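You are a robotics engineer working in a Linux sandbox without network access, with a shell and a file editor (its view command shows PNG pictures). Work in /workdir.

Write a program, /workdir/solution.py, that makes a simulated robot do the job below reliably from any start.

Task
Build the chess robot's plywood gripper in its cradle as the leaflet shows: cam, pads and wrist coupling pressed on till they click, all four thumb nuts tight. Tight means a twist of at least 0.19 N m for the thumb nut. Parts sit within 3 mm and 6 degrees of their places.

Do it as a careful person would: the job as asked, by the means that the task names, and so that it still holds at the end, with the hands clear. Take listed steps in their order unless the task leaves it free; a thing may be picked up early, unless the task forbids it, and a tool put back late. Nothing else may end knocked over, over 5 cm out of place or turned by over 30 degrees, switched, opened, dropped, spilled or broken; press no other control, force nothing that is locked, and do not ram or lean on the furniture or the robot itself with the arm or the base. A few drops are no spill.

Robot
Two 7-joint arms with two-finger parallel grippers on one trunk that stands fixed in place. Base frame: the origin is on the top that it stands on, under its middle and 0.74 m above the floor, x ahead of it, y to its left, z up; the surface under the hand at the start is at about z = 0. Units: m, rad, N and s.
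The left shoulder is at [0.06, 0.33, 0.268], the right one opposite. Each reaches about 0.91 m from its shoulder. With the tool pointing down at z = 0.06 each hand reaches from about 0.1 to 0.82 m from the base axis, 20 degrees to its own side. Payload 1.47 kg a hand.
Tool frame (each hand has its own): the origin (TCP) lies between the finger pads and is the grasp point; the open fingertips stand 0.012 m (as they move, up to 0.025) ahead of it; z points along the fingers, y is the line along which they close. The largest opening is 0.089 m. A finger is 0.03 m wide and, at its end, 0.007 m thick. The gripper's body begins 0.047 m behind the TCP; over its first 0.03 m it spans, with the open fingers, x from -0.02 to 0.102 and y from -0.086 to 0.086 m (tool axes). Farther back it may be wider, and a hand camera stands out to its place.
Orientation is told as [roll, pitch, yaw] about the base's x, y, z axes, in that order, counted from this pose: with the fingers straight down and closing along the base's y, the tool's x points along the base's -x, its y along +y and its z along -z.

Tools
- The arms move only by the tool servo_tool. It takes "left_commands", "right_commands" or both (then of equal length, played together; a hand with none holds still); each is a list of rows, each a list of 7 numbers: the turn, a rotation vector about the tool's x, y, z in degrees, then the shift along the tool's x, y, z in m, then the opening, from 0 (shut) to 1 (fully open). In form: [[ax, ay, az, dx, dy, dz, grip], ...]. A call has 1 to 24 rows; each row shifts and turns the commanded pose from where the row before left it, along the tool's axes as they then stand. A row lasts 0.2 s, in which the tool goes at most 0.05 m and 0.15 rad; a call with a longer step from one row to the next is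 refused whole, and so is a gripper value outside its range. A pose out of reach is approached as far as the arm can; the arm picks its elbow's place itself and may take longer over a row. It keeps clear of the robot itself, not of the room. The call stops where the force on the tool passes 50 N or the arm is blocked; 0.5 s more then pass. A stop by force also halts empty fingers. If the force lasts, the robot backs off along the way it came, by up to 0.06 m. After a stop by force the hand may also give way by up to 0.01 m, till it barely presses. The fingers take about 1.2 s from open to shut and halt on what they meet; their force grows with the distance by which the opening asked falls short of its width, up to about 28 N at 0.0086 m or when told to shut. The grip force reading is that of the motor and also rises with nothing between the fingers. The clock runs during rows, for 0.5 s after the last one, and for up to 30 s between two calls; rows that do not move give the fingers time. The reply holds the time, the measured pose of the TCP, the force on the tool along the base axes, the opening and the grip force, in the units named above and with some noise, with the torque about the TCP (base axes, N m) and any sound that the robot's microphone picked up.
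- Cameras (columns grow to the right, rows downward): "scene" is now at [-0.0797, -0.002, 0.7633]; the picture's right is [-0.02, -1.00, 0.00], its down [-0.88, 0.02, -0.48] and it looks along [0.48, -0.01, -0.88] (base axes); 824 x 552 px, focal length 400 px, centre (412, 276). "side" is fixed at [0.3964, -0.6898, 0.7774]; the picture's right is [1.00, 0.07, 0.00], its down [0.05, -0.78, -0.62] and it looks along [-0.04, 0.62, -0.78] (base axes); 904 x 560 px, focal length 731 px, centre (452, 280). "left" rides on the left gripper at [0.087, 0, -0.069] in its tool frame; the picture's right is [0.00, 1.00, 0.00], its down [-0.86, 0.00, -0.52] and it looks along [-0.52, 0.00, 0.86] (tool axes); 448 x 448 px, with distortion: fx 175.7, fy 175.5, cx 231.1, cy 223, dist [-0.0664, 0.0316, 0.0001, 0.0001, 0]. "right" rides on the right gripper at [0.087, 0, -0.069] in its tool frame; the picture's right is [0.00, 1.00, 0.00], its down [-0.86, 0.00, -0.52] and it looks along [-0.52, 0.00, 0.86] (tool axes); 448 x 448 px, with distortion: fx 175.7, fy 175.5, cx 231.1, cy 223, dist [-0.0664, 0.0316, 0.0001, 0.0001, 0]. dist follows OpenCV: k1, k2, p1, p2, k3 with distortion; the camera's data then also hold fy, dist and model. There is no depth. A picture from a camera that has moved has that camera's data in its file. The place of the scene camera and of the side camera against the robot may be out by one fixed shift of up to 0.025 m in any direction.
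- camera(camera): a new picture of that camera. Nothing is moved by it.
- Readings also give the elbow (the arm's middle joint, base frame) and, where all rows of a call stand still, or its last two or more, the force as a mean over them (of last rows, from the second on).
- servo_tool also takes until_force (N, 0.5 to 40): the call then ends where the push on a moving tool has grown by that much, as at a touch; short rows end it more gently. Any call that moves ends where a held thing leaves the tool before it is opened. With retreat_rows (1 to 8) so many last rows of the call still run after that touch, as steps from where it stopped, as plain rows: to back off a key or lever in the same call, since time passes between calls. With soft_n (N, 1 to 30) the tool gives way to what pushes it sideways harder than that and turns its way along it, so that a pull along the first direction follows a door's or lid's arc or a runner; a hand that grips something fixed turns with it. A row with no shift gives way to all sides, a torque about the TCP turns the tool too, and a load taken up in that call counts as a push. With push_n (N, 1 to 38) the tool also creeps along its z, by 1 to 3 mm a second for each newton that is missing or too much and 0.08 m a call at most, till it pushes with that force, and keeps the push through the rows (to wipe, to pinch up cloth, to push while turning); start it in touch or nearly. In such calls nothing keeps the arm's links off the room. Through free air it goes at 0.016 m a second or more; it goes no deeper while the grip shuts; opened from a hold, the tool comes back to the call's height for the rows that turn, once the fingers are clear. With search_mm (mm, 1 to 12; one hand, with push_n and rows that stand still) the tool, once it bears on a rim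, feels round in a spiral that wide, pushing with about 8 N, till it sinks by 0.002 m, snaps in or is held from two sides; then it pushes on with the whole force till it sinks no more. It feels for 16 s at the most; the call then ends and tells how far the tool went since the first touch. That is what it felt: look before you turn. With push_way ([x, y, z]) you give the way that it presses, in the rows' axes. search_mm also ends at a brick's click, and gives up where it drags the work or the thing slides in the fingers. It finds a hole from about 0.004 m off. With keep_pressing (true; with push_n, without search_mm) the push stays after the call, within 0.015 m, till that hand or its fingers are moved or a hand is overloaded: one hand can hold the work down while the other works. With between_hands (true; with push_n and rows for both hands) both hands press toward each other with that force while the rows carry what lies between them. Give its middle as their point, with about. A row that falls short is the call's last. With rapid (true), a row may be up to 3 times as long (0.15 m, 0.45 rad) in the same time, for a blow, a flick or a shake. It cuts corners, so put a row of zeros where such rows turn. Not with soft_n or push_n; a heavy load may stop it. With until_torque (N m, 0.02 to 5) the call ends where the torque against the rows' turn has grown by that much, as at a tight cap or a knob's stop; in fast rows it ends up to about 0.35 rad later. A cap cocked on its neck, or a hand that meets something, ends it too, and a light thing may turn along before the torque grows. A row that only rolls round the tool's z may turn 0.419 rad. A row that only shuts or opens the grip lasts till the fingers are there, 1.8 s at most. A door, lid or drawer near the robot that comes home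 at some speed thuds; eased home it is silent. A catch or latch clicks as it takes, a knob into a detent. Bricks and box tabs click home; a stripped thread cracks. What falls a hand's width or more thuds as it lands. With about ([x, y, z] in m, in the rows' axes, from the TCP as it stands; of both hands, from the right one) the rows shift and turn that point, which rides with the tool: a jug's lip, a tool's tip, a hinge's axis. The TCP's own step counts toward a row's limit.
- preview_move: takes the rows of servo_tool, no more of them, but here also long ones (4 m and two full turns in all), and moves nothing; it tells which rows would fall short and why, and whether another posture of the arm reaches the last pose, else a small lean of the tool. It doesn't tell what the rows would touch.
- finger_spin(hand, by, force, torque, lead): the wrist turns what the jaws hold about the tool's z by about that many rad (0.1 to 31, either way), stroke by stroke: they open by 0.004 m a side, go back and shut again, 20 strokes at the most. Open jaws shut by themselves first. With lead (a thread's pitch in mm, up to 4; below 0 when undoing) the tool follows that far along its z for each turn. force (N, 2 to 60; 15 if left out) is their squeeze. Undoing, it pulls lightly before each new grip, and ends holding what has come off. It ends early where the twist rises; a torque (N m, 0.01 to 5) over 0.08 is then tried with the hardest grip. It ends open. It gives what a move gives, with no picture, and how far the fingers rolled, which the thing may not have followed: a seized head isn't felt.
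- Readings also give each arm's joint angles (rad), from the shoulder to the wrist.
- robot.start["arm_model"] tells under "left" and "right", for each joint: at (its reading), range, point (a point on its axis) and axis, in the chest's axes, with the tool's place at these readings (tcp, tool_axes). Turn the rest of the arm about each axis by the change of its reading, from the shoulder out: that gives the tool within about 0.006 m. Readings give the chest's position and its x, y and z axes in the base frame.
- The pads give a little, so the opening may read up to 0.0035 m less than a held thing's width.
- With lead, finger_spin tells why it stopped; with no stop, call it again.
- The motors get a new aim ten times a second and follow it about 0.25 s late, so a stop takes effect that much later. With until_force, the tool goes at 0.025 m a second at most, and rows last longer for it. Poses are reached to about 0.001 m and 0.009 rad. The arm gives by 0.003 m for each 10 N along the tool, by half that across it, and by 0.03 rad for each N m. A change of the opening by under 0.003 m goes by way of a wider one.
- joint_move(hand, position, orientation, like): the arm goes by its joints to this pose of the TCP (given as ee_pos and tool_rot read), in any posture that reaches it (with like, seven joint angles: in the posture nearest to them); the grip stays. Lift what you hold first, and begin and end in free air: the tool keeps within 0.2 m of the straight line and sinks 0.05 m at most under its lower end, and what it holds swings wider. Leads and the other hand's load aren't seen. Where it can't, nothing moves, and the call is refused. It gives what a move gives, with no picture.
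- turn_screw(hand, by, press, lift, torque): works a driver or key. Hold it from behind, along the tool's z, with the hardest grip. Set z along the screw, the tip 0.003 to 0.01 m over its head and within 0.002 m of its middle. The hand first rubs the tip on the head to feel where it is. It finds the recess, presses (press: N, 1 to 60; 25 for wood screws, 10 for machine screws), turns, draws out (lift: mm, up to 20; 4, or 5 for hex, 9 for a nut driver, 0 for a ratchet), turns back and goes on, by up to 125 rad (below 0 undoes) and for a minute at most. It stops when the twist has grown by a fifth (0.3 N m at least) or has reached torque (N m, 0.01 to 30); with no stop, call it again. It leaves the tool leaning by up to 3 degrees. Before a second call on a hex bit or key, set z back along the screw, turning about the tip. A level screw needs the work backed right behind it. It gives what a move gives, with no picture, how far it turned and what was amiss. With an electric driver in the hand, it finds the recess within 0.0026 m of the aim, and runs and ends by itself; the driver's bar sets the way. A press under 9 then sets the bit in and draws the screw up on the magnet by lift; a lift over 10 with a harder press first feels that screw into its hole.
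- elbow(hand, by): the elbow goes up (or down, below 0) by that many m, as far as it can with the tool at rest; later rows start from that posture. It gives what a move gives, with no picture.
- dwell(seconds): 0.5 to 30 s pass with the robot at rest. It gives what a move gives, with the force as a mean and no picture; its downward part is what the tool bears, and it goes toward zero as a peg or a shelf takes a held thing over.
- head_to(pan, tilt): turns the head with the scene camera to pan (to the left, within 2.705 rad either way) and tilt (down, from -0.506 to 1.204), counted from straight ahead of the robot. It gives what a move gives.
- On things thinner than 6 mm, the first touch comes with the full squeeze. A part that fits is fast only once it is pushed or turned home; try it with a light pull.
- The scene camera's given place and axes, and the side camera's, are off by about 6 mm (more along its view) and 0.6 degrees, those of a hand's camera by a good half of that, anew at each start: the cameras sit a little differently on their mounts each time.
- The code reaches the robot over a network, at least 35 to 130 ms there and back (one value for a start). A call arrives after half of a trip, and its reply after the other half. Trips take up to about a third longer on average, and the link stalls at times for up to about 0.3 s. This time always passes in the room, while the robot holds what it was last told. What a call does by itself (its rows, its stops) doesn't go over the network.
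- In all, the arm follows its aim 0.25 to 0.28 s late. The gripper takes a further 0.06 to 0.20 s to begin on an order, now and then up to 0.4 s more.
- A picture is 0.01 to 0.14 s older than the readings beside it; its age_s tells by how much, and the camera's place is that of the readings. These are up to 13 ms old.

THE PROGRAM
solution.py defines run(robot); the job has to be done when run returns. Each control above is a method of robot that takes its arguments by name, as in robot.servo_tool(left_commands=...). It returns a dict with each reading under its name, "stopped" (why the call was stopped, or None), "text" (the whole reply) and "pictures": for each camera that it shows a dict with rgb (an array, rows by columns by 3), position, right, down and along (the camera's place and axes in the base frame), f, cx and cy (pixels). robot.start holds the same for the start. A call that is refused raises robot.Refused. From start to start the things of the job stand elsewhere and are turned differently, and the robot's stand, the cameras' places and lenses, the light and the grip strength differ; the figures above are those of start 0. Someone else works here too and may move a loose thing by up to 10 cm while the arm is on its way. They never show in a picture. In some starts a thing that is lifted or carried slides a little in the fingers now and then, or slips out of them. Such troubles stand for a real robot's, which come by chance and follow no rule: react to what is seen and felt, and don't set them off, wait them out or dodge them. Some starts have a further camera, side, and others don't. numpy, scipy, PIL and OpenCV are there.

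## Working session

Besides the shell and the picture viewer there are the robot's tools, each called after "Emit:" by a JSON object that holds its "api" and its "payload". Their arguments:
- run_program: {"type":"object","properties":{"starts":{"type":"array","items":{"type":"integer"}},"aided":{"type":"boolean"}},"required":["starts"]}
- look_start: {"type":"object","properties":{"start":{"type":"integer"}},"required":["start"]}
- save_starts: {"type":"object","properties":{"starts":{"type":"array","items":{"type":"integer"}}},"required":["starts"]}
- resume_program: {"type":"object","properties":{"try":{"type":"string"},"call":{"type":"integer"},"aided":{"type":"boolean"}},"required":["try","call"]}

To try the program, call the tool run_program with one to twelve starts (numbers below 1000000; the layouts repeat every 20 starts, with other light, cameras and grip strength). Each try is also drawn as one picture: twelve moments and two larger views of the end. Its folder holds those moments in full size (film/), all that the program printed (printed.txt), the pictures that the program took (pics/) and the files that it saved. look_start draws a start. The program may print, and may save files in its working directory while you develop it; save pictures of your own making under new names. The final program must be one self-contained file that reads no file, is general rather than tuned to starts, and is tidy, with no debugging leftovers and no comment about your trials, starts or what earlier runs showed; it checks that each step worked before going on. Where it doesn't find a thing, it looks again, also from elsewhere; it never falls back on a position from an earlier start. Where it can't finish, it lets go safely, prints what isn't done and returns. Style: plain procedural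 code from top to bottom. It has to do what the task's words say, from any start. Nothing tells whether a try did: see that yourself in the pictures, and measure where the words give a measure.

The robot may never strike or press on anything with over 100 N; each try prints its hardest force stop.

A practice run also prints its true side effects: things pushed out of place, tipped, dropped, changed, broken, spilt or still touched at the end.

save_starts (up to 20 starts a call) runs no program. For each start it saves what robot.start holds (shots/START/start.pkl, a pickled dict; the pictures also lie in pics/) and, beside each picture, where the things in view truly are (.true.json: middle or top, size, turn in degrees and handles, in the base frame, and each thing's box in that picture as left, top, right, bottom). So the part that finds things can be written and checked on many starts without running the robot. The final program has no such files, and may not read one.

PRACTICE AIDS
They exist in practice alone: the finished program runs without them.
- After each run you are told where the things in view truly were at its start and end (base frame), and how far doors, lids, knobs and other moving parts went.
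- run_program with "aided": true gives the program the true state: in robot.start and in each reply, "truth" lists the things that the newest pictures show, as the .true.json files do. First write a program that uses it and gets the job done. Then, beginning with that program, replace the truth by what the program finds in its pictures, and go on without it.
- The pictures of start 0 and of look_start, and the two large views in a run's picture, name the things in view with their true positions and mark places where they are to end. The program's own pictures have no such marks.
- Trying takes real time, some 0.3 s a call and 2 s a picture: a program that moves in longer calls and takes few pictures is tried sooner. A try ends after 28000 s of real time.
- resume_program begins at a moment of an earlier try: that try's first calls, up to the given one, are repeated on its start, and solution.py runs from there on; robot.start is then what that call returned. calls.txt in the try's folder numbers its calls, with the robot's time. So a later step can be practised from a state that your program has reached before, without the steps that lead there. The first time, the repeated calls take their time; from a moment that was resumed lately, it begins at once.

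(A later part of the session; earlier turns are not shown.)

```bash
cd /workdir/dev; cat p0_head.py p1_shape.py p2_fit.py p3_kit.py
```

```text
"""Builds the plywood gripper in its cradle, in the leaflet's order.

The hand cameras are calibrated on the base plate.  Every part is found by fitting its edges in
several pictures, stood upright if need be, measured again in the fingers, set on under force
control and looked at afterwards.  Lengths are in metres unless they are multiplied by MM.
"""
import functools
import itertools
import time

import cv2
import numpy as np
from scipy import ndimage
from scipy.spatial.transform import Rotation

MM = 0.001
UP = np.array([0.0, 0.0, 1.0])
HANDS = ("right", "left")
SIDE = {"right": -1, "left": 1}


class Trouble(Exception):
    """A step did not work out."""


# ---------------------------------------------------------------- poses (4 x 4 matrices)

def frame(position=(0, 0, 0), axes=None):
    pose = np.eye(4)
    pose[:3, 3] = position
    if axes is not None:
        pose[:3, :3] = axes
    return pose


def turn(vector):
    return cv2.Rodrigues(np.asarray(vector, float))[0]


def spin(angle):
    return turn(UP * angle)


def turn_of(axes):
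    return Rotation.from_matrix(axes).as_rotvec()


def inverse(pose):
    return frame(-pose[:3, :3].T @ pose[:3, 3], pose[:3, :3].T)


def apply(pose, points):
    return np.asarray(points) @ pose[:3, :3].T + pose[:3, 3]


def shifted(pose, shift):
    return frame(pose[:3, 3] + shift, pose[:3, :3])


def raised(pose, height):
    return shifted(pose, UP * height)


def dot(first, second):
    return np.einsum("...i,...i->...", first, second)


def unit(vectors):
    return vectors / np.sqrt(np.maximum(dot(vectors, vectors), 1e-24))[..., None]


def wrap(angle):
    return (angle + np.pi) % (2 * np.pi) - np.pi


def heading(vector):
    return np.arctan2(vector[1], vector[0])


def tilt_of(pose):
    return np.arccos(np.clip(pose[2, 2], -1, 1))


def aligning(source, target):
    """The shortest turn that takes one unit vector to another."""
    axis = np.cross(source, target)
    if np.linalg.norm(axis) < 1e-9:
        axis = np.cross(source, [0.6, 0.8, 0.0])
    return turn(unit(axis) * np.arccos(np.clip(source @ target, -1, 1)))


def gap(first, second):
    return np.linalg.norm(first[:3, 3] - second[:3, 3])


def gap_xy(first, second):
    return np.linalg.norm(first[:2, 3] - second[:2, 3])


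# ---------------------------------------------------------------- shapes: unions of convex prisms

def prism(outline, low, high, smooth=False):
    """A convex upright prism from sizes in mm; a smooth one has no upright edges."""
    outline = np.array(outline, float) * MM
    along = np.roll(outline, -1, 0) - outline
    if np.sum(outline[:, 0] * along[:, 1] - outline[:, 1] * along[:, 0]) < 0:
        return prism(outline[::-1] / MM, low, high, smooth)
    sides = unit(np.c_[along[:, 1], -along[:, 0], np.zeros(len(along))])
    corners = np.vstack([np.c_[outline, np.full(len(outline), z * MM)] for z in (low, high)])
    return {"outline": outline, "low": low * MM, "high": high * MM, "smooth": smooth, "corners": corners,
            "normals": np.vstack([sides, UP, -UP]),
            "offsets": np.r_[dot(sides[:, :2], outline), high * MM, -low * MM],
            "middle": corners.mean(0), "radius": np.linalg.norm(corners - corners.mean(0), axis=1).max()}


def box(x0, x1, y0, y1, low, high):
    return prism([(x0, y0), (x1, y0), (x1, y1), (x0, y1)], low, high)


def polygon(radius, count):
    angles = np.arange(count) * 2 * np.pi / count
    return radius * np.c_[np.cos(angles), np.sin(angles)]


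def oval(radius_x, radius_y, low, high, at=(0, 0)):
    return prism(polygon(1, 16 if radius_x < 4 else 32) * [radius_x, radius_y] + at, low, high, True)


def disc(radius, low, high, at=(0, 0)):
    return oval(radius, radius, low, high, at)


def bar(start, end, width, low, high):
    along = unit(np.subtract(end, start))
    side = np.array([-along[1], along[0]]) * width / 2
    return prism([start - side, end - side, end + side, start + side], low, high)


def depth_outside(solids, points):
    """Roughly how far each point lies outside the solids; below zero inside."""
    columns = np.reshape(points, (-1, 3)).T
    depths = np.min([(s["normals"] @ columns - s["offsets"][:, None]).max(0) for s in solids], axis=0)
    return depths.reshape(np.shape(points)[:-1])


def solid_edges(solid, step):
    """Rows of point, direction, normals of the two faces that meet there, outline-only flag."""
    rows = []
    outline, normals = solid["outline"], solid["normals"][:-2]
    for i, (start, end) in enumerate(zip(outline, np.roll(outline, -1, 0))):
        count = max(1, round(np.linalg.norm(end - start) / step))
        along = np.r_[unit(end - start), 0]
        for share in (np.arange(count) + 0.5) / count:
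            for z, face in ((solid["low"], -UP), (solid["high"], UP)):
                rows.append(np.r_[start + share * (end - start), z, along, face, normals[i], 0])
        count = max(1, round((solid["high"] - solid["low"]) / step))
        for share in (np.arange(count) + 0.5) / count:
            z = solid["low"] + share * (solid["high"] - solid["low"])
            rows.append(np.r_[start, z, UP, normals[i - 1], normals[i], solid["smooth"]])
    return np.array(rows)


def make_shape(solids, marks=(), step=2 * MM):
    """Edges and surface points of a union of solids.  Marks (holes, labels) show by their rims."""
    wires = [solid_edges(solid, step) for solid in solids]
    edges = np.vstack(wires)
    point, first, second = edges[:, 0:3], edges[:, 6:9], edges[:, 9:12]
    free_first = depth_outside(solids, point + 0.2 * MM * (first - second)) > 0
    free_second = depth_outside(solids, point + 0.2 * MM * (second - first)) > 0
    free_corner = depth_outside(solids, point + 0.2 * MM * (first + second)) > 0
    edges = edges[(free_first & free_second) | (free_second & ~free_corner) | (edges[:, 12] > 0) & free_corner]
    for mark in marks:
        rim = solid_edges(mark, step)
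        rim = rim[np.abs(rim[:, 8]) > 0.5]
        rim[:, 9:12] = rim[:, 6:9]
        edges = np.vstack([edges, rim[np.abs(depth_outside(solids, rim[:, 0:3])) < 0.1 * MM]])
    corners = np.vstack([solid["corners"] for solid in solids])
    middle = (corners.min(0) + corners.max(0)) / 2
    return {"solids": solids, "marks": marks, "wires": [wire[:, 0:3] for wire in wires],
            "corners": corners, "middle": middle, "radius": np.linalg.norm(corners - middle, axis=1).max(), "point": edges[:, 0:3], "along": edges[:, 3:6],
            "first": edges[:, 6:9], "second": edges[:, 9:12], "outline_only": edges[:, 12] > 0}


def gap_between(shape, pose, other, other_pose):
    """Roughly the distance between two shapes; below zero where they overlap."""
    relative = inverse(pose) @ other_pose
    least = depth_outside(shape["solids"], apply(relative, other["middle"])) - other["radius"]
    if least > 0.03:
        return least
    return min(depth_outside(shape["solids"], apply(relative, other["point"])).min(),
               depth_outside(other["solids"], apply(inverse(relative), shape["point"])).min())


def hidden(solids, points, eye):
    """Which of the points the solids hide from the eye."""
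    result = np.zeros(len(points), bool)
    rays = eye - points
    offsets = np.array([solid["middle"] for solid in solids])[:, None] - points
    misses = offsets - np.clip(dot(offsets, rays) / dot(rays, rays), 0, 1)[..., None] * rays
    close = dot(misses, misses) < np.array([[solid["radius"] ** 2] for solid in solids])
    for number in np.flatnonzero(close.any(1)):
        solid, near = solids[number], close[number]
        room = solid["offsets"][:, None] - 0.3 * MM - solid["normals"] @ points[near].T
        rate = solid["normals"] @ rays[near].T + 1e-12
        enter = np.where(rate < 0, room / rate, 0).max(0)
        leave = np.where(rate > 0, room / rate, 1).min(0)
        result[near] |= np.maximum(enter, 0) < np.minimum(leave, 1)
    return result


# ---------------------------------------------------------------- cameras and edge fitting

MOUNT = {hand: np.zeros(6) for hand in HANDS}  # each camera's shift and turn on its mount


def make_view(hand, picture, tool, opening):
    axes = np.stack([picture["right"], picture["down"], picture["along"]], 1)
    left, _, right = np.linalg.svd(axes)
    return {"hand": hand, "told": frame(picture["position"], left @ right), "tool": tool, "opening": opening,
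            "focal": np.array([picture["f"], picture["fy"]]), "centre": np.array([picture["cx"], picture["cy"]]),
            "dist": picture["dist"], "rgb": cv2.GaussianBlur(picture["rgb"].astype(np.float32), (0, 0), 0.6)}


def camera_pose(view):
    mount = MOUNT[view["hand"]]
    return view["told"] @ frame(mount[:3], turn(mount[3:]))


def project(view, points):
    local = apply(inverse(camera_pose(view)), points)
    flat = local[..., :2] / np.maximum(local[..., 2:], 1e-3)
    square = np.minimum(dot(flat, flat), 9)[..., None]
    return flat * (1 + view["dist"][0] * square + view["dist"][1] * square ** 2) * view["focal"] + view["centre"]


def sample(image, pixels):
    """The image's values at an array of fractional pixels; zero outside it."""
    flat = pixels.reshape(-1, 2).astype(np.float32)
    count = len(flat)
    rows = np.resize(flat, (count // 1024 + 1, 1024, 2))
    values = cv2.remap(image, rows, None, cv2.INTER_LINEAR).reshape((-1,) + image.shape[2:])[:count]
    return values.reshape(pixels.shape[:-1] + image.shape[2:])


def in_sight(view, points, blockers=()):
    """Which points lie in the picture, hidden neither by the gripper nor by the (solids, pose) blockers."""
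    pixels = project(view, points)
    seen = np.all((pixels > 5) & (pixels < np.array(view["rgb"].shape[1::-1]) - 6), 1)
    eye = camera_pose(view)[:3, 3]
    for solids, pose in [(finger_outlines(round(view["opening"] / MM)), view["tool"]), *blockers]:
        back = inverse(pose)
        seen[seen] = ~hidden(solids, apply(back, points[seen]), apply(back, eye))
    return seen


def facing_edges(shape, pose, view):
    sight = unit(apply(inverse(pose), camera_pose(view)[:3, 3]) - shape["point"])
    first, second = dot(sight, shape["first"]), dot(sight, shape["second"])
    return np.flatnonzero(np.where(shape["outline_only"], first * second < 0, np.maximum(first, second) > 0.08))


def visible_edges(shape, pose, view, blockers=()):
    index = facing_edges(shape, pose, view)
    return index[in_sight(view, apply(pose, shape["point"][index]), [(shape["solids"], pose), *blockers])]


def edge_pixels(shape, pose, view, index):
    """Edge points in the base frame, their pixels, their normals in the picture, and their weights."""
    points = apply(pose, shape["point"][index])
    pixels = project(view, points)
    along = project(view, points + MM * shape["along"][index] @ pose[:3, :3].T) - pixels
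    weight = np.minimum(np.linalg.norm(along, axis=1), 1)
    return points, pixels, unit(along)[:, ::-1] * [1, -1], weight


def find_edges(view, pixels, normals, reach):
    """Offset along each normal to the likeliest edge within reach pixels, and its clearness (0 to 1)."""
    steps = np.arange(-np.ceil(reach) - 1, np.ceil(reach) + 1.1, 0.5)
    line = pixels[:, None] + steps[:, None] * normals[:, None]
    side = normals[:, None, ::-1] * [0.8, -0.8]
    profile = (sample(view["rgb"], line + side) + sample(view["rgb"], line - side)) / 2
    change = profile[:, 2:] - profile[:, :-2]
    slope = np.sqrt(dot(change, change))
    contrast = slope[:, 1:-1] / (2.0 + profile[:, 2:-2] @ np.full(3, 0.035 / 3))
    before, peak, after = slope[:, :-2], slope[:, 1:-1], slope[:, 2:]
    offsets = steps[2:-2] + 0.25 * np.clip((after - before) / np.maximum(2 * peak - before - after, 1e-6), -1, 1)
    clearness = np.where((peak >= before) & (peak > after), contrast ** 2 / (1 + contrast ** 2), 0)
    best = np.argmax(clearness * np.exp(-(offsets / reach) ** 2), 1)
    rows = np.arange(len(pixels))
    return offsets[rows, best], clearness[rows, best]


def edge_equations(shape, pose, view, index, reach):
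    """Linear equations (rates, offsets, weights) in the shape's shift and turn and then in the mount's."""
    points, pixels, normals, weight = edge_pixels(shape, pose, view, index)
    offsets, clearness = find_edges(view, pixels, normals, reach)
    moved = project(view, points + 1e-5 * np.eye(3)[:, None])
    rate = dot(moved - pixels, normals).T / 1e-5
    camera = camera_pose(view)
    rates = np.c_[rate, np.cross(points - pose[:3, 3], rate), -rate @ camera[:3, :3],
                  -np.cross(points - camera[:3, 3], rate) @ camera[:3, :3]]
    return rates, offsets, weight * clearness ** 2


def robust_step(rates, offsets, weights, reach, spread, so_far):
    """Least squares that ignores stray edges and keeps the whole change within about the spread."""
    step = np.zeros(rates.shape[1])
    for scale in (reach, reach / 2, reach / 3):
        weighted = rates.T * (weights / (1 + ((offsets - rates @ step) / scale) ** 2) ** 2) / reach
        step = np.linalg.solve(weighted @ rates + np.diag(1 / spread ** 2), weighted @ offsets - so_far / spread ** 2)
    return step


def agreement(shape, pose, views, blockers=(), least=12):
    """The share of the shape's visible edges that the pictures show where they should be."""
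    found, total = 0.0, 0.0
    for view in views:
        index = visible_edges(shape, pose, view, blockers)
        if len(index):
            _, pixels, normals, weight = edge_pixels(shape, pose, view, index)
            offsets, clearness = find_edges(view, pixels, normals, 1.5)
            found += np.sum(weight * clearness * np.exp(-(offsets / 0.9) ** 2))
            total += weight.sum()
    return found / max(total, least)


def fit(shape, pose, views, spread, reaches=(4, 3, 2, 1.5, 1.5), blockers=(), calibrate=False):
    """Moves a pose till the shape's edges lie on those of the pictures; spread bounds shift and turn."""
    spread = np.r_[spread, [5 * MM] * 3, [0.01] * 3] if calibrate else np.array(spread, float)
    change = np.zeros(len(spread))
    for number, reach in enumerate(reaches):
        if number % 2 == 0:
            visible = [(view, visible_edges(shape, pose, view, blockers)) for view in views]
        equations = [edge_equations(shape, pose, view, index, reach) for view, index in visible if len(index)]
        if not equations:
            break
        rates, offsets, weights = (np.concatenate(column) for column in zip(*equations))
        step = robust_step(rates[:, :len(spread)], offsets, weights, reach, spread, change)
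        change += step
        pose = frame(pose[:3, 3] + step[:3], turn(step[3:6]) @ pose[:3, :3])
        if calibrate:
            MOUNT[views[0]["hand"]] += step[6:]
    return pose


# ---------------------------------------------------------------- the kit, in mm

MAT_TOP = 14 * MM
STUDS = [(45, 45), (45, -45), (-45, 45), (-45, -45)]
PIVOTS = [(-20, 24), (-20, -24)]
SHAFT = (20, 0)
FINGER_TIP = (-98, 0)


def base_shape():
    solids = [box(-58, 58, -58, 58, 0, 8), box(-56, -47, -36, 36, 8, 34), box(-56, -47, -11, 11, 34, 43),
              box(4, 9.3, -16, 16, 8, 14), box(50.7, 56, -16, 16, 8, 14), box(-125, -109, -55, 55, 0, 34)]
    solids += [disc(3, 8, 77, at) for at in STUDS] + [disc(3, 8, 55, at) for at in PIVOTS]
    for side in (1, -1):
        solids += [box(9.3, 50.7, 10.7 * side, 16 * side, 8, 14), box(58.6 * side, 70.6 * side, -35, 35, 0, 6),
                   box(-35, 35, 58.6 * side, 70.6 * side, 0, 6)]
    return make_shape(solids, step=4 * MM)


def finger_shape(side):
    spine = [(48, 0), (-44, 0), (-72, 13 * side), FINGER_TIP]
    solids = [disc(17, 0, 12), disc(3, 12, 22, FINGER_TIP)] + [disc(7, 0, 12, at) for at in spine]
    solids += [bar(start, end, 14.1, 0, 12) for start, end in zip(spine, spine[1:])]
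    return make_shape(solids, [disc(6.1, 0, 12)], step=3 * MM)


def ring_shape(radius, height, bore):
    return make_shape([disc(radius, 0, height)], [disc(bore, 0, height)])


BASE = base_shape()
SHAPES = {
    "servo": make_shape([box(-20, 20, -10, 10, 0, 24), disc(2.9, 24, 32.5, (-10, 0))],
                        [box(-1, 17, -7.5, 7.5, 23.8, 24), disc(7, 23.8, 24, (-10, 0))]),
    "cam": make_shape([oval(22, 14, 0, 12)], [disc(3, 0, 12)]),
    "bush": make_shape([disc(10, 0, 26), disc(5.7, 26, 38)], [disc(3.3, 0, 38)]),
    "left finger": finger_shape(1),
    "right finger": finger_shape(-1),
    "collar": ring_shape(10, 9, 3.5),
    "pad": ring_shape(9, 14, 3.1),
    "spacer": ring_shape(6.9, 49, 3.4),
    "cover": make_shape([box(-58, 58, -58, 58, 0, 6), disc(7, 6, 22)], [disc(3.6, 0, 6, at) for at in STUDS], 3 * MM),
    "nut": make_shape([disc(7, 0, 4), disc(12.8, 4, 13)], [disc(3.1, 0, 13)]),
    "coupling": ring_shape(18, 18, 7),
}


def tip_reach(opening):
    """How far the fingertips stand ahead of the tool's point."""
    return np.interp(opening, [0, 0.02, 0.04, 0.06, 0.075, 0.089], [24.6, 25, 24.2, 21.5, 17.8, 12.4]) * MM


@functools.cache
def hand_shape(opening_mm):
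    """Fingers, body, camera and wrist, the last three with room to spare."""
    half, tip = opening_mm / 2, tip_reach(opening_mm * MM) / MM
    solids = [box(-26, 36, -55, 55, -75, -43), box(-41, 41, -57, 57, -150, -75), box(30, 109, -29, 29, -117, -50),
              prism(polygon(56, 8), -300, -150)]
    for side in (1, -1):
        for width, thick, low, high in ((15, 7, 0, 17), (16, 13, 17, 42), (16, 21, 42, 50), (16, 29, 50, 58),
                                        (16, 38, 58, 66), (14, min(52, 90 - half), 66, 105)):
            solids.append(box(-width, width, half * side, (half + thick) * side, tip - high, tip - low))
    return make_shape(solids, step=8 * MM)


def hand_at(opening):
    return hand_shape(round(float(opening) / MM))


@functools.cache
def finger_outlines(opening_mm):
    """The gripper as its camera sees it, a little enlarged."""
    half, tip = opening_mm / 2, tip_reach(opening_mm * MM) / MM
    solids = [box(-40, 40, -70, 70, -200, -42)]
    for side in (1, -1):
        for thick, low, high in ((8.5, -1, 15), (15, 15, 38), (26, 38, 50), (45, 50, 105)):
            solids.append(box(-17, 17, (half - 0.7) * side, (half + thick) * side, tip - high, tip - low))
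    return solids
```

```bash
cd /workdir/dev; cat p4_arm.py p5_room.py
```

```text
# ---------------------------------------------------------------- the arms

FINGERS_DOWN = np.diag([-1.0, 1.0, -1.0])
WIDEST = 0.089
CAMERA = np.array([0.087, 0, -0.069])  # in the tool frame
ARM = {"robot": None, "reading": None, "aim": {}, "grip": {}, "at work": set(HANDS), "held": None, "clicked": False}


def reading(hand, name):
    return np.array(ARM["reading"][f"{hand}_{name}"])


def hands_in_turn():
    return sorted(HANDS, key=lambda hand: hand not in ARM["at work"])


def tool_pose(hand):
    axes = Rotation.from_euler("xyz", reading(hand, "tool_rot")).as_matrix() @ FINGERS_DOWN
    return frame(reading(hand, "ee_pos"), axes)


def tool_axes(yaw, lean=0.0):
    """Fingers down, turned by yaw; a lean above zero raises the camera."""
    return spin(yaw) @ FINGERS_DOWN @ turn([0, lean, 0])


def forward(hand, joints):
    """The tool's pose, and a point and the direction of each joint's axis."""
    start = ARM["robot"].start
    model = start["arm_model"][hand]
    pose, points, axes = frame(start["chest position"]), [], []
    for point, axis, angle in zip(np.array(model["point"]), unit(np.array(model["axis"])), joints - model["at"]):
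        points.append(apply(pose, point))
        axes.append(pose[:3, :3] @ axis)
        step = turn(axis * angle)
        pose = pose @ frame(point - step @ point, step)
    return pose @ frame(model["tcp"], np.transpose(model["tool_axes"])), np.array(points), np.array(axes)


def shoulder(hand):
    start = ARM["robot"].start
    return np.add(start["chest position"], start["arm_model"][hand]["point"][0])


def solve_joints(hand, target, swivel, seed=None):
    """Joint angles for a tool pose with the third joint at swivel, or None."""
    side = -SIDE[hand]
    azimuth = heading(target[:3, 3] - shoulder(hand))
    roll = wrap(side * (azimuth - heading(target[:3, 1]) + np.pi / 2) - np.pi)
    joints = np.array([side * azimuth - swivel, 0.0, swivel, 1.9, 0.0, 1.2, roll] if seed is None else seed)
    joints[2] = swivel
    free = [0, 1, 3, 4, 5, 6]
    for _ in range(25):
        pose, points, axes = forward(hand, joints)
        error = np.r_[target[:3, 3] - pose[:3, 3], 0.3 * cv2.Rodrigues(target[:3, :3] @ pose[:3, :3].T)[0][:, 0]]
        if np.linalg.norm(error) < 3e-4:
            if seed is None:
                joints[6] = wrap(joints[6])
            low, high = np.transpose(ARM["robot"].start["arm_model"][hand]["range"])
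            return joints if np.all((joints > low + 0.15) & (joints < high - 0.15)) and abs(joints[5]) > 0.25 else None
        rates = np.vstack([np.cross(axes, pose[:3, 3] - points).T, 0.3 * axes.T])[:, free]
        step = np.linalg.solve(rates.T @ rates + 1e-4 * np.eye(6), rates.T @ error)
        joints[free] += step * min(1, 0.4 / np.abs(step).max())
    return None


def note(reply):
    ARM["reading"] = reply
    heard = reply["text"].partition("heard:")[2].partition("\n")[0]
    ARM["clicked"] |= "snap" in heard or "click" in heard
    return reply


def rows_between(start, end, grip, step):
    vector = turn_of(start[:3, :3].T @ end[:3, :3])
    shift = end[:3, 3] - start[:3, 3]
    count = max(1, int(np.ceil(max(np.linalg.norm(shift) / step, np.linalg.norm(vector) / 0.14))))
    return [[*np.degrees(vector / count), *((start[:3, :3] @ turn(vector * i / count)).T @ shift / count), grip]
            for i in range(count)]


def send(hand, rows, **options):
    rows = [[float(value) for value in row] for row in rows]
    return note(ARM["robot"].servo_tool(**{f"{hand}_commands": rows}, **options))


def move(hand, *targets, step=0.03, rest=0, **options):
    """Straight lines through the targets; False where the move was stopped."""
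    rows, start = [], ARM["aim"][hand]
    for target in targets:
        rows += rows_between(start, target, ARM["grip"][hand], step)
        start = target
    rows += [[0, 0, 0, 0, 0, 0, ARM["grip"][hand]]] * rest
    for first in range(0, len(rows), 24):
        if send(hand, rows[first:first + 24], **options)["stopped"]:
            ARM["aim"][hand] = tool_pose(hand)
            return False
    ARM["aim"][hand] = start
    return True


def set_opening(hand, width):
    ARM["grip"][hand] = float(np.clip(width / WIDEST, 0, 1))
    send(hand, [[0, 0, 0, 0, 0, 0, ARM["grip"][hand]]])
    return float(reading(hand, "opening"))


def take_view(hand):
    time.sleep(0.3)
    picture = ARM["robot"].camera(camera=hand)["pictures"][hand]
    return make_view(hand, picture, tool_pose(hand), float(reading(hand, "opening")))


# ---------------------------------------------------------------- the room: mat, base plate, leaflet

ROOM = {"base": None, "cast": {}, "fixed": {}}
THINGS = []  # the parts that lie about or sit in the assembly: kind, pose, built
MAT = make_shape([box(-200, 100, -380, 380, -14, 0)], step=12 * MM)
PALETTE = {  # logarithms of red and of blue over green, counted from the mean of mat and table
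    "ground": [(-0.05, -0.175), (0, 0), (0.05, 0.175)],
    "orange": [(0.9, -0.8), (0.75, -0.52), (1.1, -0.7)],
    "red": [(1.2, -0.08), (0.85, -0.03)],
    "brass": [(0.47, -0.66), (0.5, -1.0), (0.15, -0.7)],
    "blue": [(-0.17, 0.48), (0, 0.41)],
    "wood": [(0.35, -0.26), (0.44, -0.36)],
    "grey": [(0.27, 0), (0.3, -0.07)],
}
COLOURS = [*PALETTE, "white"]


def chroma(rgb):
    logs = np.log(rgb + 4)
    return logs[..., ::2] - logs[..., 1:2]


def grid(low, high, step):
    return np.stack(np.meshgrid(*[np.arange(a, b + 1e-9, step) for a, b in zip(low, high)], indexing="ij"), -1)


def clear_pixels(view, pixels):
    """Which pixels lie in the picture and off the open fingers."""
    across, down = pixels[..., 0], pixels[..., 1]
    between = np.abs(across - view["centre"][0]) < 50
    return (across > 3) & (across < 444) & (down > 3) & (down < np.where(between, 350, 250))


def plan_chroma(views, points):
    """The middling chroma of points over the views; not a number where none shows them."""
    layers = []
    for view in views:
        pixels = project(view, points)
        layers.append(np.where(clear_pixels(view, pixels)[..., None], chroma(sample(view["rgb"], pixels)), np.nan))
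    layers = np.sort(layers, axis=0)
    middle = np.sum(~np.isnan(layers), axis=0, keepdims=True) // 2
    return np.take_along_axis(layers, middle, axis=0)[0]


def largest_patch(mask):
    labels, _ = ndimage.label(mask)
    return labels == np.argmax(np.bincount(labels.ravel(), mask.ravel()))


def find_base(views):
    """The base plate's pose from the green mat that carries its cradle, or None."""
    points = grid((0.08, -0.6, MAT_TOP), (0.7, 0.6, MAT_TOP), 3 * MM)[:, :, 0]
    colours = plan_chroma(views, points)
    green = largest_patch(ndimage.binary_opening(np.all(colours < -0.08, axis=2), iterations=2))
    middle, (long, short), angle = cv2.minAreaRect(points[green][:, :2].astype(np.float32))
    if abs(max(long, short) - 0.76) > 0.05 or abs(min(long, short) - 0.3) > 0.05:
        return None
    yaw = wrap(2 * np.radians(angle + (90 if long > short else 0))) / 2
    pose = frame([*middle, MAT_TOP], spin(yaw)) @ frame([50 * MM, 0, 0])
    return fit(MAT, pose, views, [10 * MM, 10 * MM, 1e-5, 1e-5, 1e-5, 0.02], (10, 8, 6, 4))


def calibrate(views, rough):
    """Finds one camera's place on its mount, and the base plate's pose, from views all round the plate."""
    spread = [8 * MM, 8 * MM, 1e-5, 1e-5, 1e-5, 0.02]
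    for x, y in sorted(itertools.product((0, 8, -8, 16, -16), repeat=2), key=np.linalg.norm):
        MOUNT[views[0]["hand"]][:] = 0
        base = fit(BASE, shifted(rough, [x * MM, y * MM, 0]), views, spread, (9, 8, 6, 5, 4, 3), calibrate=True)
        base = fit(BASE, base, views, spread, (3, 2, 1.5, 1.5), calibrate=True)
        if agreement(BASE, base, views) > 0.52:
            return base
    raise Trouble("the base plate is not to be made out")


def learn_colours(hand, views):
    """Notes the chroma halfway between mat and table as this hand's camera sees them."""
    mat = apply(ROOM["base"], grid((-0.19, -0.37, 0), (0.09, 0.37, 0), 0.01))
    table = apply(ROOM["base"], grid((-0.28, -0.25, -MAT_TOP), (-0.21, 0.25, -MAT_TOP), 0.01))
    chromas = [np.nanmedian(plan_chroma(views, points.reshape(-1, 3)), axis=0) for points in (mat, table)]
    ROOM["cast"][hand] = np.mean(chromas, 0).astype(np.float32)


@functools.cache
def palette_table():
    """The number of the nearest colour for chromas from -2 to 2 in steps of 0.02."""
    chromas = grid((-2, -2), (2, 2), 0.02)[:, :, None]
    return np.argmin([dot(chromas - shades, chromas - shades).min(2) for shades in PALETTE.values()], 0)


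def sort_colours(views):
    """Gives each view a map with the number of each pixel's colour; grey far brighter than the ground is white."""
    for view in views:
        cells = np.clip((chroma(view["rgb"]) - ROOM["cast"][view["hand"]] + 2.01) / 0.02, 0, 200).astype(int)
        colours = palette_table()[cells[..., 0], cells[..., 1]].astype(np.uint8)
        ground, light = (colours == 0) + np.float32(0.01), view["rgb"][..., 1]
        usual = cv2.blur(light * ground, (41, 41)) / cv2.blur(ground, (41, 41))
        colours[(colours == COLOURS.index("grey")) & (light > 1.2 * usual)] = COLOURS.index("white")
        view["colours"] = colours


def explain(views, shape, pose, colours):
    """Takes the pixels of these colours within a known shape's outline out of the vote."""
    numbers = [COLOURS.index(colour) for colour in colours]
    for view in views:
        outline = np.zeros_like(view["colours"])
        for wire in shape["wires"]:
            points = apply(pose, wire)
            points = points[apply(inverse(camera_pose(view)), points)[:, 2] > 0.02]
            if len(points):
                hull = cv2.convexHull(np.rint(project(view, points)).astype(np.int32))
                cv2.fillConvexPoly(outline, hull, 1)
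                cv2.polylines(outline, [hull], True, 1, 3)
        view["colours"][(outline > 0) & np.isin(view["colours"], numbers)] = len(COLOURS)


def votes(views, points):
    """For each colour of the palette, the share of the near views that show it at each point."""
    flat = points.reshape(-1, 3)
    counts = np.zeros((len(COLOURS) + 1, len(flat)), np.float32)
    for view in views:
        sight = flat - view["told"][:3, 3]
        near = np.flatnonzero(dot(sight, sight) < 0.37 ** 2)
        pixels = np.rint(project(view, flat[near])).astype(int)
        seen = clear_pixels(view, pixels)
        counts[view["colours"][pixels[seen, 1], pixels[seen, 0]], near[seen]] += 1
    return (counts[:-1] / np.maximum(counts[:-1].sum(0), 2.5)).reshape((-1,) + points.shape[:-1])


def share_of(colours, views, points):
    return votes(views, points)[[COLOURS.index(colour) for colour in colours]].sum(0)


def floor_height(points):
    """The height of mat, trays or table under the points."""
    x, y, _ = np.moveaxis(apply(inverse(ROOM["base"]), points), -1, 0)
    return MAT_TOP * ((np.abs(x + 0.05) < 0.15) & (np.abs(y) < 0.38)) + 28 * MM * ((np.abs(x) < 0.21) & (y < -0.417))


def find_leaflet(views):
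    """The pose of the middle of the leaflet's foot, behind the mat."""
    points = apply(ROOM["base"], grid((0.102, -0.5, -MAT_TOP), (0.24, 0.5, -MAT_TOP), 2 * MM)[:, :, 0])
    card = largest_patch(ndimage.binary_opening(share_of(COLOURS[1:], views, points) > 0.6, np.ones((15, 25))))
    columns = np.flatnonzero(card.any(0))
    foot = points[card.argmax(0)[columns], columns]
    foot = foot[np.abs(foot[:, 0] - np.median(foot[:, 0])) < 0.025]
    along_x, along_y, x, y = cv2.fitLine(foot[:, :2].astype(np.float32), cv2.DIST_L1, 0, 0.01, 0.001)[:, 0]
    middle = (foot[0, 1] + foot[-1, 1]) / 2
    return frame([x + (middle - y) * along_x / along_y, middle, 0], spin(-np.arctan(along_x / along_y)))
```

```bash
cd /workdir/dev; cat p6_travel.py
```

```text
# ---------------------------------------------------------------- free space and travel

TRAVEL_HEIGHT = 0.2
TABLE = make_shape([box(-300, 900, -900, 900, -90, 0)], step=0.3)
WALLS = make_shape([box(-900, 600, 570, 900, -90, 1200), box(330, 600, -900, 900, -90, 1200)], step=0.3)
TRAYS = make_shape([box(-215, 215, -700, -416, -14, 15), box(-210, 210, -700, -460, 15, 35)], step=0.01)
TRAY_RIM = make_shape([box(-212, 212, -423, -418, -14, 14)] + [box(x - 9, x + 9, -700, -418, -14, 14) for x in (-203, 3, 203)], step=0.01)
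LEAFLET = make_shape([prism([(-3, 0), (131, 285), (200, 285), (200, 0)], -230, 230)], step=0.02)
TRUNK = make_shape([box(-150, 112, -45, 45, 0, 70)] + [solid for y in (330, -330) for solid in (
    disc(68, 0, 190, (60, y)), oval(78, 122, 190, 350, (60, y)))], step=0.03)


def obstacles(without=None, ground=True):
    """Shapes and poses of all that stands about but one thing, with or without table and mat."""
    fixed = [entry for name, entry in ROOM["fixed"].items() if ground or name not in ("table", "mat")]
    return fixed + [(SHAPES[thing["kind"]], thing["pose"]) for thing in THINGS if thing is not without]


def is_clear(shape, pose, margin, without=None):
    return all(gap_between(shape, pose, *obstacle) >= margin for obstacle in obstacles(without))


def arm_room(hand, joints):
    """How far elbow and forearm keep off walls, leaflet and table, beyond what they need."""
    _, points, axes = forward(hand, joints)
    links = np.array([points[3] + 0.11 * axes[3], points[3] - 0.11 * axes[3], points[4]])
    gaps = [depth_outside(shape["solids"], apply(inverse(pose), links)).min()
            for shape, pose in (ROOM["fixed"]["walls"], ROOM["fixed"]["leaflet"])]
    return min(min(gaps) - 0.085, links[:, 2].min() - 0.14)


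def line_between(start, end):
    count = int(np.linalg.norm(end[:3, 3] - start[:3, 3]) / 0.06) + 1
    vector = turn_of(start[:3, :3].T @ end[:3, :3])
    return [frame(start[:3, 3] + share * (end[:3, 3] - start[:3, 3]), start[:3, :3] @ turn(share * vector))
            for share in np.arange(1, count + 1) / count]


def posture(hand, poses):
    """Joint angles at the first pose from which the arm passes through the others with room, or None."""
    line = [poses[0]] + [pose for pair in zip(poses, poses[1:]) for pose in line_between(*pair)]
    for swivel in (0, 0.3, -0.3, 0.6, -0.6, 0.9, -0.9):
        chain = [None]
        for pose in line:
            chain.append(solve_joints(hand, pose, swivel, chain[-1]))
            if chain[-1] is None or arm_room(hand, chain[-1]) < 0:
                break
        else:
            return chain[1]
    return None


def backed_off(tool, distance):
    return tool @ frame([0, 0, -distance])


def station_over(tool):
    """A pose at travel height, well off the arms' columns, from which the tool is reached in a line."""
    station = raised(tool, max(0, TRAVEL_HEIGHT - tool[2, 3]))
    for hand in HANDS:
        outward = (station[:3, 3] - shoulder(hand)) * [1, 1, 0]
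        station = shifted(station, unit(outward) * max(0, 0.25 - np.linalg.norm(outward)))
    return station


def path_room(hand, corners):
    """The least room of arm and hand along straight joint moves, beyond what they need."""
    moving, least = [(hand_at(reading(hand, "opening")), frame())], 1.0
    if ARM["held"] and ARM["held"]["hand"] == hand:
        moving.append((SHAPES[ARM["held"]["thing"]["kind"]], ARM["held"]["in tool"]))
    for start, end in zip(corners, corners[1:]):
        for share in np.linspace(0, 1, int(np.abs(end - start).max() / 0.25) + 3)[1:-1]:
            joints = start + share * (end - start)
            tool = forward(hand, joints)[0]
            gaps = [gap_between(shape, tool @ offset, *ROOM["fixed"][name])
                    for shape, offset in moving for name in ("walls", "leaflet", "trunk")]
            least = min(least, arm_room(hand, joints), min(gaps) - 0.01, tool[2, 3] - TRAVEL_HEIGHT + 0.035)
    return least


def joint_line(hand, goal, target):
    """Goes to the goal's joint angles in pieces so short that the arm keeps to the straight joint path."""
    start = reading(hand, "joint angles")
    upright = min(start[3], goal[3]) < 1.6 and min(start[1], goal[1]) < -0.7
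    count = int(np.abs(goal - start)[:6].max() / (0.35 if upright else 1.0)) + 1
    for piece in range(1, count + 1):
        joints = start + (goal - start) * piece / count
        tool = target if piece == count and target is not None else forward(hand, joints)[0]
        angles = Rotation.from_matrix(tool[:3, :3] @ FINGERS_DOWN).as_euler("xyz")
        reply = note(ARM["robot"].joint_move(hand=hand, position=tool[:3, 3].tolist(), orientation=angles.tolist(),
                                             like=joints.tolist()))
        ARM["aim"][hand] = tool_pose(hand) if reply["stopped"] else tool
        if reply["stopped"]:
            raise Trouble(f"the {hand} arm was stopped on its way: {reply['stopped']}")


def travel(hand, goal, target=None):
    """Takes the arm to these joint angles, directly or by way of a high pose over the middle."""
    middle = frame([0.34, SIDE[hand] * 0.16, 0.33], tool_axes(0))
    hub = solve_joints(hand, middle @ frame(axes=spin(SIDE[hand] * 2.5)), 0)
    here = reading(hand, "joint angles")
    routes = [[goal], [np.r_[hub[:6], (here[6] + goal[6]) / 2], goal],
              [np.r_[hub[:6], here[6]], np.r_[hub[:6], goal[6]], goal]]
    if path_room(hand, [here, goal]) < 0:
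        routes.sort(key=lambda route: -min(path_room(hand, [here, *route]), 0))
    for route in routes:
        try:
            for joints in route:
                joint_line(hand, joints, target if joints is goal else None)
            return
        except ARM["robot"].Refused:
            continue
    raise Trouble(f"the {hand} arm finds no way")


def rise(hand):
    """Lifts the tool to travel height."""
    station = station_over(ARM["aim"][hand])
    if not np.allclose(station, ARM["aim"][hand], atol=0.005):
        move(hand, station)


def stow(hand):
    """Raises an arm over its own column, out of the other's way."""
    if hand in ARM["at work"]:
        postures = [np.array([outward, -0.9, 0, 1.4, 0, 1.5, 0]) for outward in (0, -0.15, -0.3)]
        goal = max(postures, key=lambda joints: min(arm_room(hand, joints), 0))
        rise(hand)
        for _ in range(2):
            if np.abs(reading(hand, "joint angles") - goal).max() > 0.2:
                travel(hand, goal)
        ARM["at work"].remove(hand)


def go_to(hand, tool, then=(), opening=None):
    """Brings the tool to a pose from above, in a posture that also suits the poses that follow."""
    station = station_over(tool)
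    joints = posture(hand, [station, tool, *then])
    if joints is None:
        raise Trouble(f"the {hand} arm does not reach")
    stow(HANDS[1 - HANDS.index(hand)])
    ARM["at work"].add(hand)
    rise(hand)
    if opening is not None and abs(opening - ARM["grip"][hand] * WIDEST) > MM:
        set_opening(hand, opening)
    travel(hand, joints, station)
    if not np.allclose(station, tool):
        move(hand, tool, rest=1)
    if gap(tool_pose(hand), tool) > 5 * MM:
        ARM["aim"][hand] = tool_pose(hand)
        raise Trouble(f"the {hand} hand fell short")


def can_go(hand, tool, opening, margin=0.01, then=()):
    shape = hand_at(opening)
    poses = [station_over(tool), tool]
    return posture(hand, [*poses, *then]) is not None and all(is_clear(shape, pose, margin) for pose in poses)


def viewpoint(target, distance, yaw, lean, row):
    """The tool pose that shows the target in the middle column of the picture, at this row."""
    axes = tool_axes(yaw, lean)
    angle = np.radians(31.15) - np.arctan((223 - row) / 175.5)
    return frame(target - axes @ (CAMERA + distance * np.array([-np.sin(angle), 0, np.cos(angle)])), axes)


def views_from(hand, tools):
    """Pictures from these poses, each drawn toward the middle as far as need be."""
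    views = []
    for tool in tools:
        inward = np.array([0.38, 0, 0.25]) - tool[:3, 3]
        for nearer in (shifted(tool, inward * share) for share in (0, 0.06, 0.12, 0.2, 0.3)):
            if can_go(hand, nearer, WIDEST):
                go_to(hand, nearer, opening=WIDEST)
                views.append(take_view(hand))
                break
    return views


def place_room(base):
    """Sets the zones to keep off about the base plate's pose."""
    ROOM["base"] = base
    ROOM["fixed"].update(table=(TABLE, frame()), mat=(MAT, base), base=(BASE, base), trays=(TRAYS, base),
                         trunk=(TRUNK, frame()), walls=(WALLS, base))


def place_leaflet(foot):
    ROOM["fixed"]["leaflet"] = (LEAFLET, foot @ frame(axes=turn([np.pi / 2, 0, 0])))


def survey_views(hand, shift=0.0):
    """Pictures of this hand's half of the table, from both sides."""
    side, base = SIDE[hand], ROOM["base"]
    spots = [(30, 110, 90), (30, 240, 90), (30, 370, 90), (-120, 370, 90), (-140, 240, 90), (-150, 110, 90),
             (-120, 190, 10), (-100, 330, 35), (20, 360, 180), (-130, 120, 180), (-150, 90, -90), (-110, 330, -90),
             (30, 330, -90)]
    return views_from(hand, [frame(apply(base, [x * MM + shift, (side * y + 15) * MM + shift, 0.165]),
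                                   tool_axes(np.radians(side * yaw), 0.1)) for x, y, yaw in spots])


def calibration_views(hand):
    target = apply(ROOM["base"], [-0.01, 0, 0.026])
    return views_from(hand, [viewpoint(target, 0.22, np.radians(SIDE[hand] * yaw), np.radians(lean), row)
                             for yaw, lean, row in ((10, -10, 120), (270, -25, 170), (180, 5, 110), (90, -35, 150))])


def find_mat():
    """Looks down from high up, keeping well off the wall, till the mat with the cradle is found."""
    ROOM["fixed"].update(trunk=(TRUNK, frame()), walls=(WALLS, frame([0.4, -0.09, 0])))
    place_leaflet(frame([0.5, 0, 0]))
    views = []
    for x, height in ((0.38, 0.33), (0.32, 0.4), (0.44, 0.4)):
        views += views_from("right", [frame([x, y, height], tool_axes(-0.3)) for y in (-0.14, 0.1)])
        base = find_base(views)
        if base is not None:
            return base
    raise Trouble("the mat with the cradle is not to be seen")
```

```bash
cd /workdir/dev; cat p7_find.py
```

```text
# ---------------------------------------------------------------- finding the parts

VOXEL = 3 * MM
FLAT = np.array([3 * MM, 3 * MM, 0.1 * MM, 1e-5, 1e-5, 0.1])  # how freely a fit may shift and turn a pose
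FREE = np.array([3 * MM, 3 * MM, 2 * MM, 0.2, 0.2, 0.2])
ON_SIDE, ON_END, OVER = turn([np.pi / 2, 0, 0]), turn([0, np.pi / 2, 0]), turn([np.pi, 0, 0])
RESTS = {  # the ways in which each kind can lie on a flat surface, besides upright
    "servo": [ON_SIDE, ON_SIDE.T, ON_END, ON_END.T], "bush": [ON_SIDE], "collar": [ON_SIDE], "pad": [ON_SIDE],
    "spacer": [ON_SIDE], "nut": [ON_SIDE, OVER], "coupling": [ON_SIDE],
}
PALE = ("white", "grey")
FAMILIES = {("orange",): ["coupling"], ("red",): ["pad"], ("brass",): ["bush"], ("blue",): ["servo"],
            ("wood",): ["cover", "left finger", "right finger"], PALE: ["cam", "spacer", "nut", "collar", "servo"]}
TINTS = {kind: colours for colours, kinds in FAMILIES.items() for kind in kinds}
TINTS.update(servo=("blue", *PALE), nut=("grey",), collar=("grey",))
REVERSIBLE = ("cam", "collar", "pad", "spacer", "coupling")
ROUND = ("bush", "collar", "pad", "spacer", "nut", "coupling")
LABEL = grid((0.002, -0.004, 0.024), (0.014, 0.004, 0.024), 0.004)
COUNT = {"bush": 2, "collar": 2, "pad": 2, "spacer": 4, "nut": 4}


@functools.cache
def inner_points(kind):
    """Points spread through a part, and the number of voxels that it fills."""
    corners = SHAPES[kind]["corners"]
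    points = np.random.default_rng(0).uniform(corners.min(0), corners.max(0), (4000, 3))
    points = points[depth_outside(SHAPES[kind]["solids"], points) < 0]
    return points, len(points) / 4000 * np.prod(np.ptp(corners, axis=0) / VOXEL)


def top_points(kind, pose):
    """Points of a part's upper surface, away from its rims and holes."""
    shape, points = SHAPES[kind], inner_points(kind)[0]
    points = points[(depth_outside(shape["solids"], points) < -1.2 * MM) & (depth_outside(shape["marks"], points) > MM)]
    points = points + 1.5 * MM * pose[2, :3]
    return apply(pose, points[depth_outside(shape["solids"], points + MM * pose[2, :3]) > 0][:100])


def placed(points, axes, positions):
    return points @ np.swapaxes(axes, -1, -2) + positions[..., None, :]


def resting(kind, axes, positions):
    """The positions raised or lowered till the part touches mat or table."""
    rim = SHAPES[kind]["point"][~SHAPES[kind]["outline_only"]]
    rim = placed(rim[::len(rim) // 140 * 2 + 1], axes, positions)
    return positions + UP * (floor_height(rim) - rim[..., 2]).max(-1)[..., None]


def middle_of(thing):
    return apply(thing["pose"], SHAPES[thing["kind"]]["middle"])


def is_upright(thing):
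    return tilt_of(thing["pose"]) < np.radians(3)


def best_filling(kind, rest, seed, volume, corner, upright=None):
    """The pose that best fills the volume about the seed, and its worth; given an upright guess, a leaning pose."""
    random = np.random.default_rng(0)
    shape, points, size_in_voxels = SHAPES[kind], inner_points(kind)[0][:130], inner_points(kind)[1]
    count = 1500 if "finger" in kind or upright is not None else 400
    axes = Rotation.from_rotvec(np.outer(random.uniform(-np.pi, np.pi, count), UP)).as_matrix() @ rest
    positions = seed - placed(points[random.integers(len(points), size=(count, 1))], axes, np.zeros(3))[:, 0]
    if upright is not None:
        axes[::2], positions[::2] = upright[:3, :3], upright[:3, 3]
        middles = positions + axes @ shape["middle"]
        axes = axes @ Rotation.from_rotvec(random.normal(0, [0.6, 0.2 if "finger" in kind else 0.6, 0], (count, 3))).as_matrix()
        positions = middles - axes @ shape["middle"]
    for size in (8, 6, 4, 3, 2, 1.5, 1, 0):
        positions = resting(kind, axes, positions)
        cells = np.rint((placed(points, axes, positions) - corner) / VOXEL).astype(int)
        worth = size_in_voxels * volume.take(np.ravel_multi_index(cells.T, volume.shape, mode="clip")).mean(0)
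        parents = np.repeat(np.argsort(-worth)[:20], 12)
        noise = random.normal(0, size * MM / 2, (len(parents), 6)) * (np.arange(len(parents)) % 12 > 0)[:, None]
        middles = (positions + axes @ shape["middle"])[parents] + noise[:, :3]
        turns = noise[:, 3:] / shape["radius"] * (UP if upright is None else 1)
        axes = Rotation.from_rotvec(turns).as_matrix() @ axes[parents]
        positions = middles - axes @ shape["middle"]
    return frame(positions[0], axes[0]), worth.max()


def best_views(views, point, count=7):
    """The nearest views that show the point."""
    showing = [view for view in views if clear_pixels(view, project(view, point))]
    return sorted(showing, key=lambda view: np.linalg.norm(view["told"][:3, 3] - point))[:count]


def blockers_near(point, without=None):
    near = [(SHAPES[t["kind"]]["solids"], t["pose"]) for t in THINGS
            if t is not without and np.linalg.norm(t["pose"][:3, 3] - point) < 0.13]
    return [(BASE["solids"], ROOM["base"]), *near]


def turned_over(kind, pose):
    return pose @ frame(SHAPES[kind]["middle"], OVER) @ frame(-SHAPES[kind]["middle"])


def look_alikes(kind, pose, leaning, views):
    """Poses that fill much the same space; the servo's are told apart by its label."""
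    if kind == "servo":
        turns = [turn([roll * np.pi / 2, 0, 0]) @ spin(yaw) for roll in range(4 if leaning else 1) for yaw in (0, np.pi)]
        poses = [pose @ frame([0, 0, 12 * MM], axes) @ frame([0, 0, -12 * MM]) for axes in turns]
        return [max(poses, key=lambda alike: np.mean([share_of(colours, views, apply(alike, LABEL))
                                                      for colours in (PALE, ["white"])]))]
    if kind in ("nut", "bush") and (leaning or abs(pose[2, 2]) < 0.5):
        return [pose, turned_over(kind, pose)]
    return [turned_over(kind, pose) if kind in REVERSIBLE and pose[2, 2] < 0 else pose]


def certainty(kind, pose, views, blockers):
    """How well edges and colour bear a pose out.  A spacer mirrors the ground, so lying it shows mainly by colour."""
    edges = agreement(SHAPES[kind], pose, views, blockers)
    top = top_points(kind, pose)
    tint = share_of(TINTS[kind], views, top).mean() / max(0.4, share_of(COLOURS, views, top).mean())
    floating = abs(resting(kind, pose[:3, :3], pose[:3, 3])[2] - pose[2, 3])
    if kind == "spacer" and tilt_of(pose) > 0.5:
        edges, tint = edges + 0.2, 1.8 * tint - 0.85
    inside = apply(pose, inner_points(kind)[0][:60])
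    if np.mean(floor_height(inside) > MAT_TOP) > 0.7:
        return 0.0
    overlap = max(np.mean(depth_outside(solids, apply(inverse(other), inside)) < 0) for solids, other in blockers)
    return edges * np.clip((tint - 0.35) / 0.35, 0, 1) - 0.02 * max(0, floating / MM - 1.5) - overlap


def polished(thing, rivals, views, blockers):
    """The thing in the best pose that fits lead to from leaning poses near its own and its rivals'."""
    random, kind = np.random.default_rng(0), thing["kind"]
    middle = SHAPES[kind]["middle"]
    for number in range(50):
        start = thing if number % 2 else rivals[number // 2 % len(rivals)]
        axes = start["pose"][:3, :3] @ turn(random.normal(0, [0.35, 0.1, 0.05] if "finger" in kind else 0.3, 3))
        position = resting(kind, axes, middle_of(start) - axes @ middle + random.normal(0, 1.5 * MM, 3))
        pose = random.choice(look_alikes(kind, frame(position, axes), True, views))
        pose = fit(SHAPES[kind], pose, views, FREE, (5, 4, 3, 2, 1.5, 1.5), blockers)
        sure = certainty(kind, pose, views, blockers)
        if sure > thing["sure"] + (0.01 if thing["leaning"] else 0.06):
            thing = {**thing, "pose": pose, "sure": sure, "leaning": True}
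        if number > 14 and thing["sure"] > 0.48:
            break
    return thing


def identify(kinds, seed, views):
    """The part and pose that best explain the pictures about a seed, or None."""
    reach = 0.15 if TINTS[kinds[0]] == ("wood",) else 0.05
    corner = np.array([*(seed[:2] - reach), VOXEL / 2])
    shares = votes(best_views(views, seed, 10), grid(corner, [*(seed[:2] + reach), 0.07], VOXEL))
    views, blockers = best_views(views, seed), blockers_near(seed)
    guesses = []
    for kind in kinds:
        volume = np.minimum(2 * sum(shares[COLOURS.index(colour)] for colour in TINTS[kind]) - shares.sum(0), 0.7)
        fillings = [best_filling(kind, rest, seed, volume, corner) for rest in [np.eye(3), *RESTS.get(kind, [])]]
        fillings.append(best_filling(kind, np.eye(3), seed, volume, corner, fillings[0][0]))
        for number, (pose, worth) in enumerate(fillings):
            leaning = number == len(fillings) - 1
            guesses += [(kind, alike, leaning, worth) for alike in look_alikes(kind, pose, leaning, views)]
    most = max(1.0, *(guess[3] for guess in guesses))
    guesses = [guess for guess in guesses if guess[3] > min(0.5 * most, 0.3 * inner_points(guess[0])[1])]
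    if "spacer" in kinds and seed[2] - floor_height(seed) > 0.035:
        guesses.append(("spacer", frame([*seed[:2], floor_height(seed)]), False, most))
    found = []
    for kind, pose, leaning, worth in guesses:
        reaches = (9, 7, 4, 3, 2, 1.5) if kind == "cover" else (4, 3, 2, 1.5, 1.5)
        pose = fit(SHAPES[kind], pose, views, FREE if leaning else FLAT, reaches, blockers)
        if kind in ROUND and tilt_of(pose) < 0.01:
            pose = frame(pose[:3, 3], ROOM["base"][:3, :3])
        sure = certainty(kind, pose, views, blockers)
        found.append((sure + 0.2 * worth / most - 0.05 * leaning, worth / inner_points(kind)[1],
                      {"kind": kind, "pose": pose, "sure": sure, "leaning": leaning, "built": False, "close": False}))
    DEBUG(seed, found, most)
    _, filled, thing = max(found, key=lambda entry: entry[0], default=(0, 0, None))
    if filled > 0.25 and 0.1 < thing["sure"] < 0.56:
        return polished(thing, [rival for *_, rival in found if rival["kind"] == thing["kind"]], views, blockers)
    return thing


def missing(kind, sure=0.0):
    return COUNT.get(kind, 1) - sum(thing["kind"] == kind and thing["sure"] >= sure for thing in THINGS)


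def explain_thing(views, thing):
    explain(views, SHAPES[thing["kind"]], thing["pose"], [*TINTS[thing["kind"]], *PALE])


def is_taken(point):
    return any(depth_outside(shape["solids"], apply(inverse(pose), point)) < 2 * MM for shape, pose in obstacles())


def find_seeds(views, low, high):
    """For each family of colours, the spots over the table that most views show in it, the clearest first."""
    step = 4 * MM
    layer = grid([*low, 2 * MM], [*high, 2 * MM], step)[:, :, 0]
    levels = [layer + UP * step * level for level in range(18)]
    shares = np.stack([votes(views, points) * (points[..., 2] > floor_height(points)) for points in levels], -1)
    seeds = {}
    for colours in FAMILIES:
        share = sum(shares[COLOURS.index(colour)] for colour in colours)
        strength = ndimage.gaussian_filter(share, 1.3 if colours == ("wood",) else 0.8)
        peaks = np.argwhere((strength > 0.33) & (strength == ndimage.maximum_filter(strength, 5)))
        seeds[colours] = layer[0, 0] + step * peaks[np.argsort(-strength[tuple(peaks.T)])]
    return seeds


def is_borne_out(thing, views):
    """False where a loose thing is in doubt, or where views near it do not show it."""
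    middle = middle_of(thing)
    near = [view for view in best_views(views, middle) if np.linalg.norm(view["told"][:3, 3] - middle) < 0.24]
    return thing["built"] or thing["sure"] > 0 and (
        len(near) < 3 or certainty(thing["kind"], thing["pose"], near, blockers_near(middle, thing)) > 0.25)


def find_parts(views, centre=None):
    """Brings the known things up to date with the views, about one point or all over the table."""
    low, high = ROOM["base"][:2, 3] + [[-0.31, -0.424], [0.23, 0.48]]
    if centre is not None:
        low, high = np.maximum(low, centre[:2] - 0.13), np.minimum(high, centre[:2] + 0.13)
    sort_colours(views)
    THINGS[:] = [thing for thing in THINGS if is_borne_out(thing, views)]
    explain(views, BASE, ROOM["base"], ["wood", *PALE])
    explain(views, TRAY_RIM, ROOM["base"], PALE)
    explain(views, TRAYS, ROOM["base"], ["orange", "red", "brass", "blue", "wood"])
    for name in ("leaflet", "trunk"):
        explain(views, *ROOM["fixed"][name], COLOURS[1:])
    for thing in THINGS:
        explain_thing(views, thing)
    for colours, seeds in find_seeds(views, low, high).items():
        for seed in seeds[:60]:
            kinds = [kind for kind in FAMILIES[colours] if missing(kind, 0.45 if kind == "servo" else 0.6) > 0]
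            if kinds and not is_taken(seed) and share_of(colours, views, seed) > 0.4:
                thing = identify(kinds, seed, views)
                if thing and thing["sure"] > 0.3:
                    thing["close"] = centre is not None and np.linalg.norm(middle_of(thing) - centre) < 0.05
                    THINGS.append(thing)
                    LOG("found", thing["kind"], pp(thing["pose"]), "tilt", round(np.degrees(tilt_of(thing["pose"]))), round(thing["sure"], 2))
                    explain_thing(views, thing)
    THINGS.sort(key=lambda thing: -thing["sure"])
    for number in reversed(range(len(THINGS))):
        if missing(THINGS[number]["kind"]) < 0:
            DEBUG(None, [THINGS[number]], 0)
            del THINGS[number]


def look_round(thing):
    """Finds a thing anew, there or nearby, in close views from all sides."""
    target = np.clip(middle_of(thing), [0.1, -0.6, 0.02], [0.7, 0.6, 0.03])
    tools = [viewpoint(target, 0.19, np.radians(yaw), np.radians(lean), row)
             for yaw, lean, row in ((0, -12, 200), (75, -12, 200), (145, 0, 130), (215, -12, 200), (290, -12, 200))]
    hand = max(hands_in_turn(), key=lambda hand: sum(can_go(hand, tool, WIDEST) for tool in tools))
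    views = views_from(hand, tools)
    thing["sure"] = 0
    LOG("look round", thing["kind"], hand, target, [view.get("n") for view in views])
    find_parts(views, target)
```

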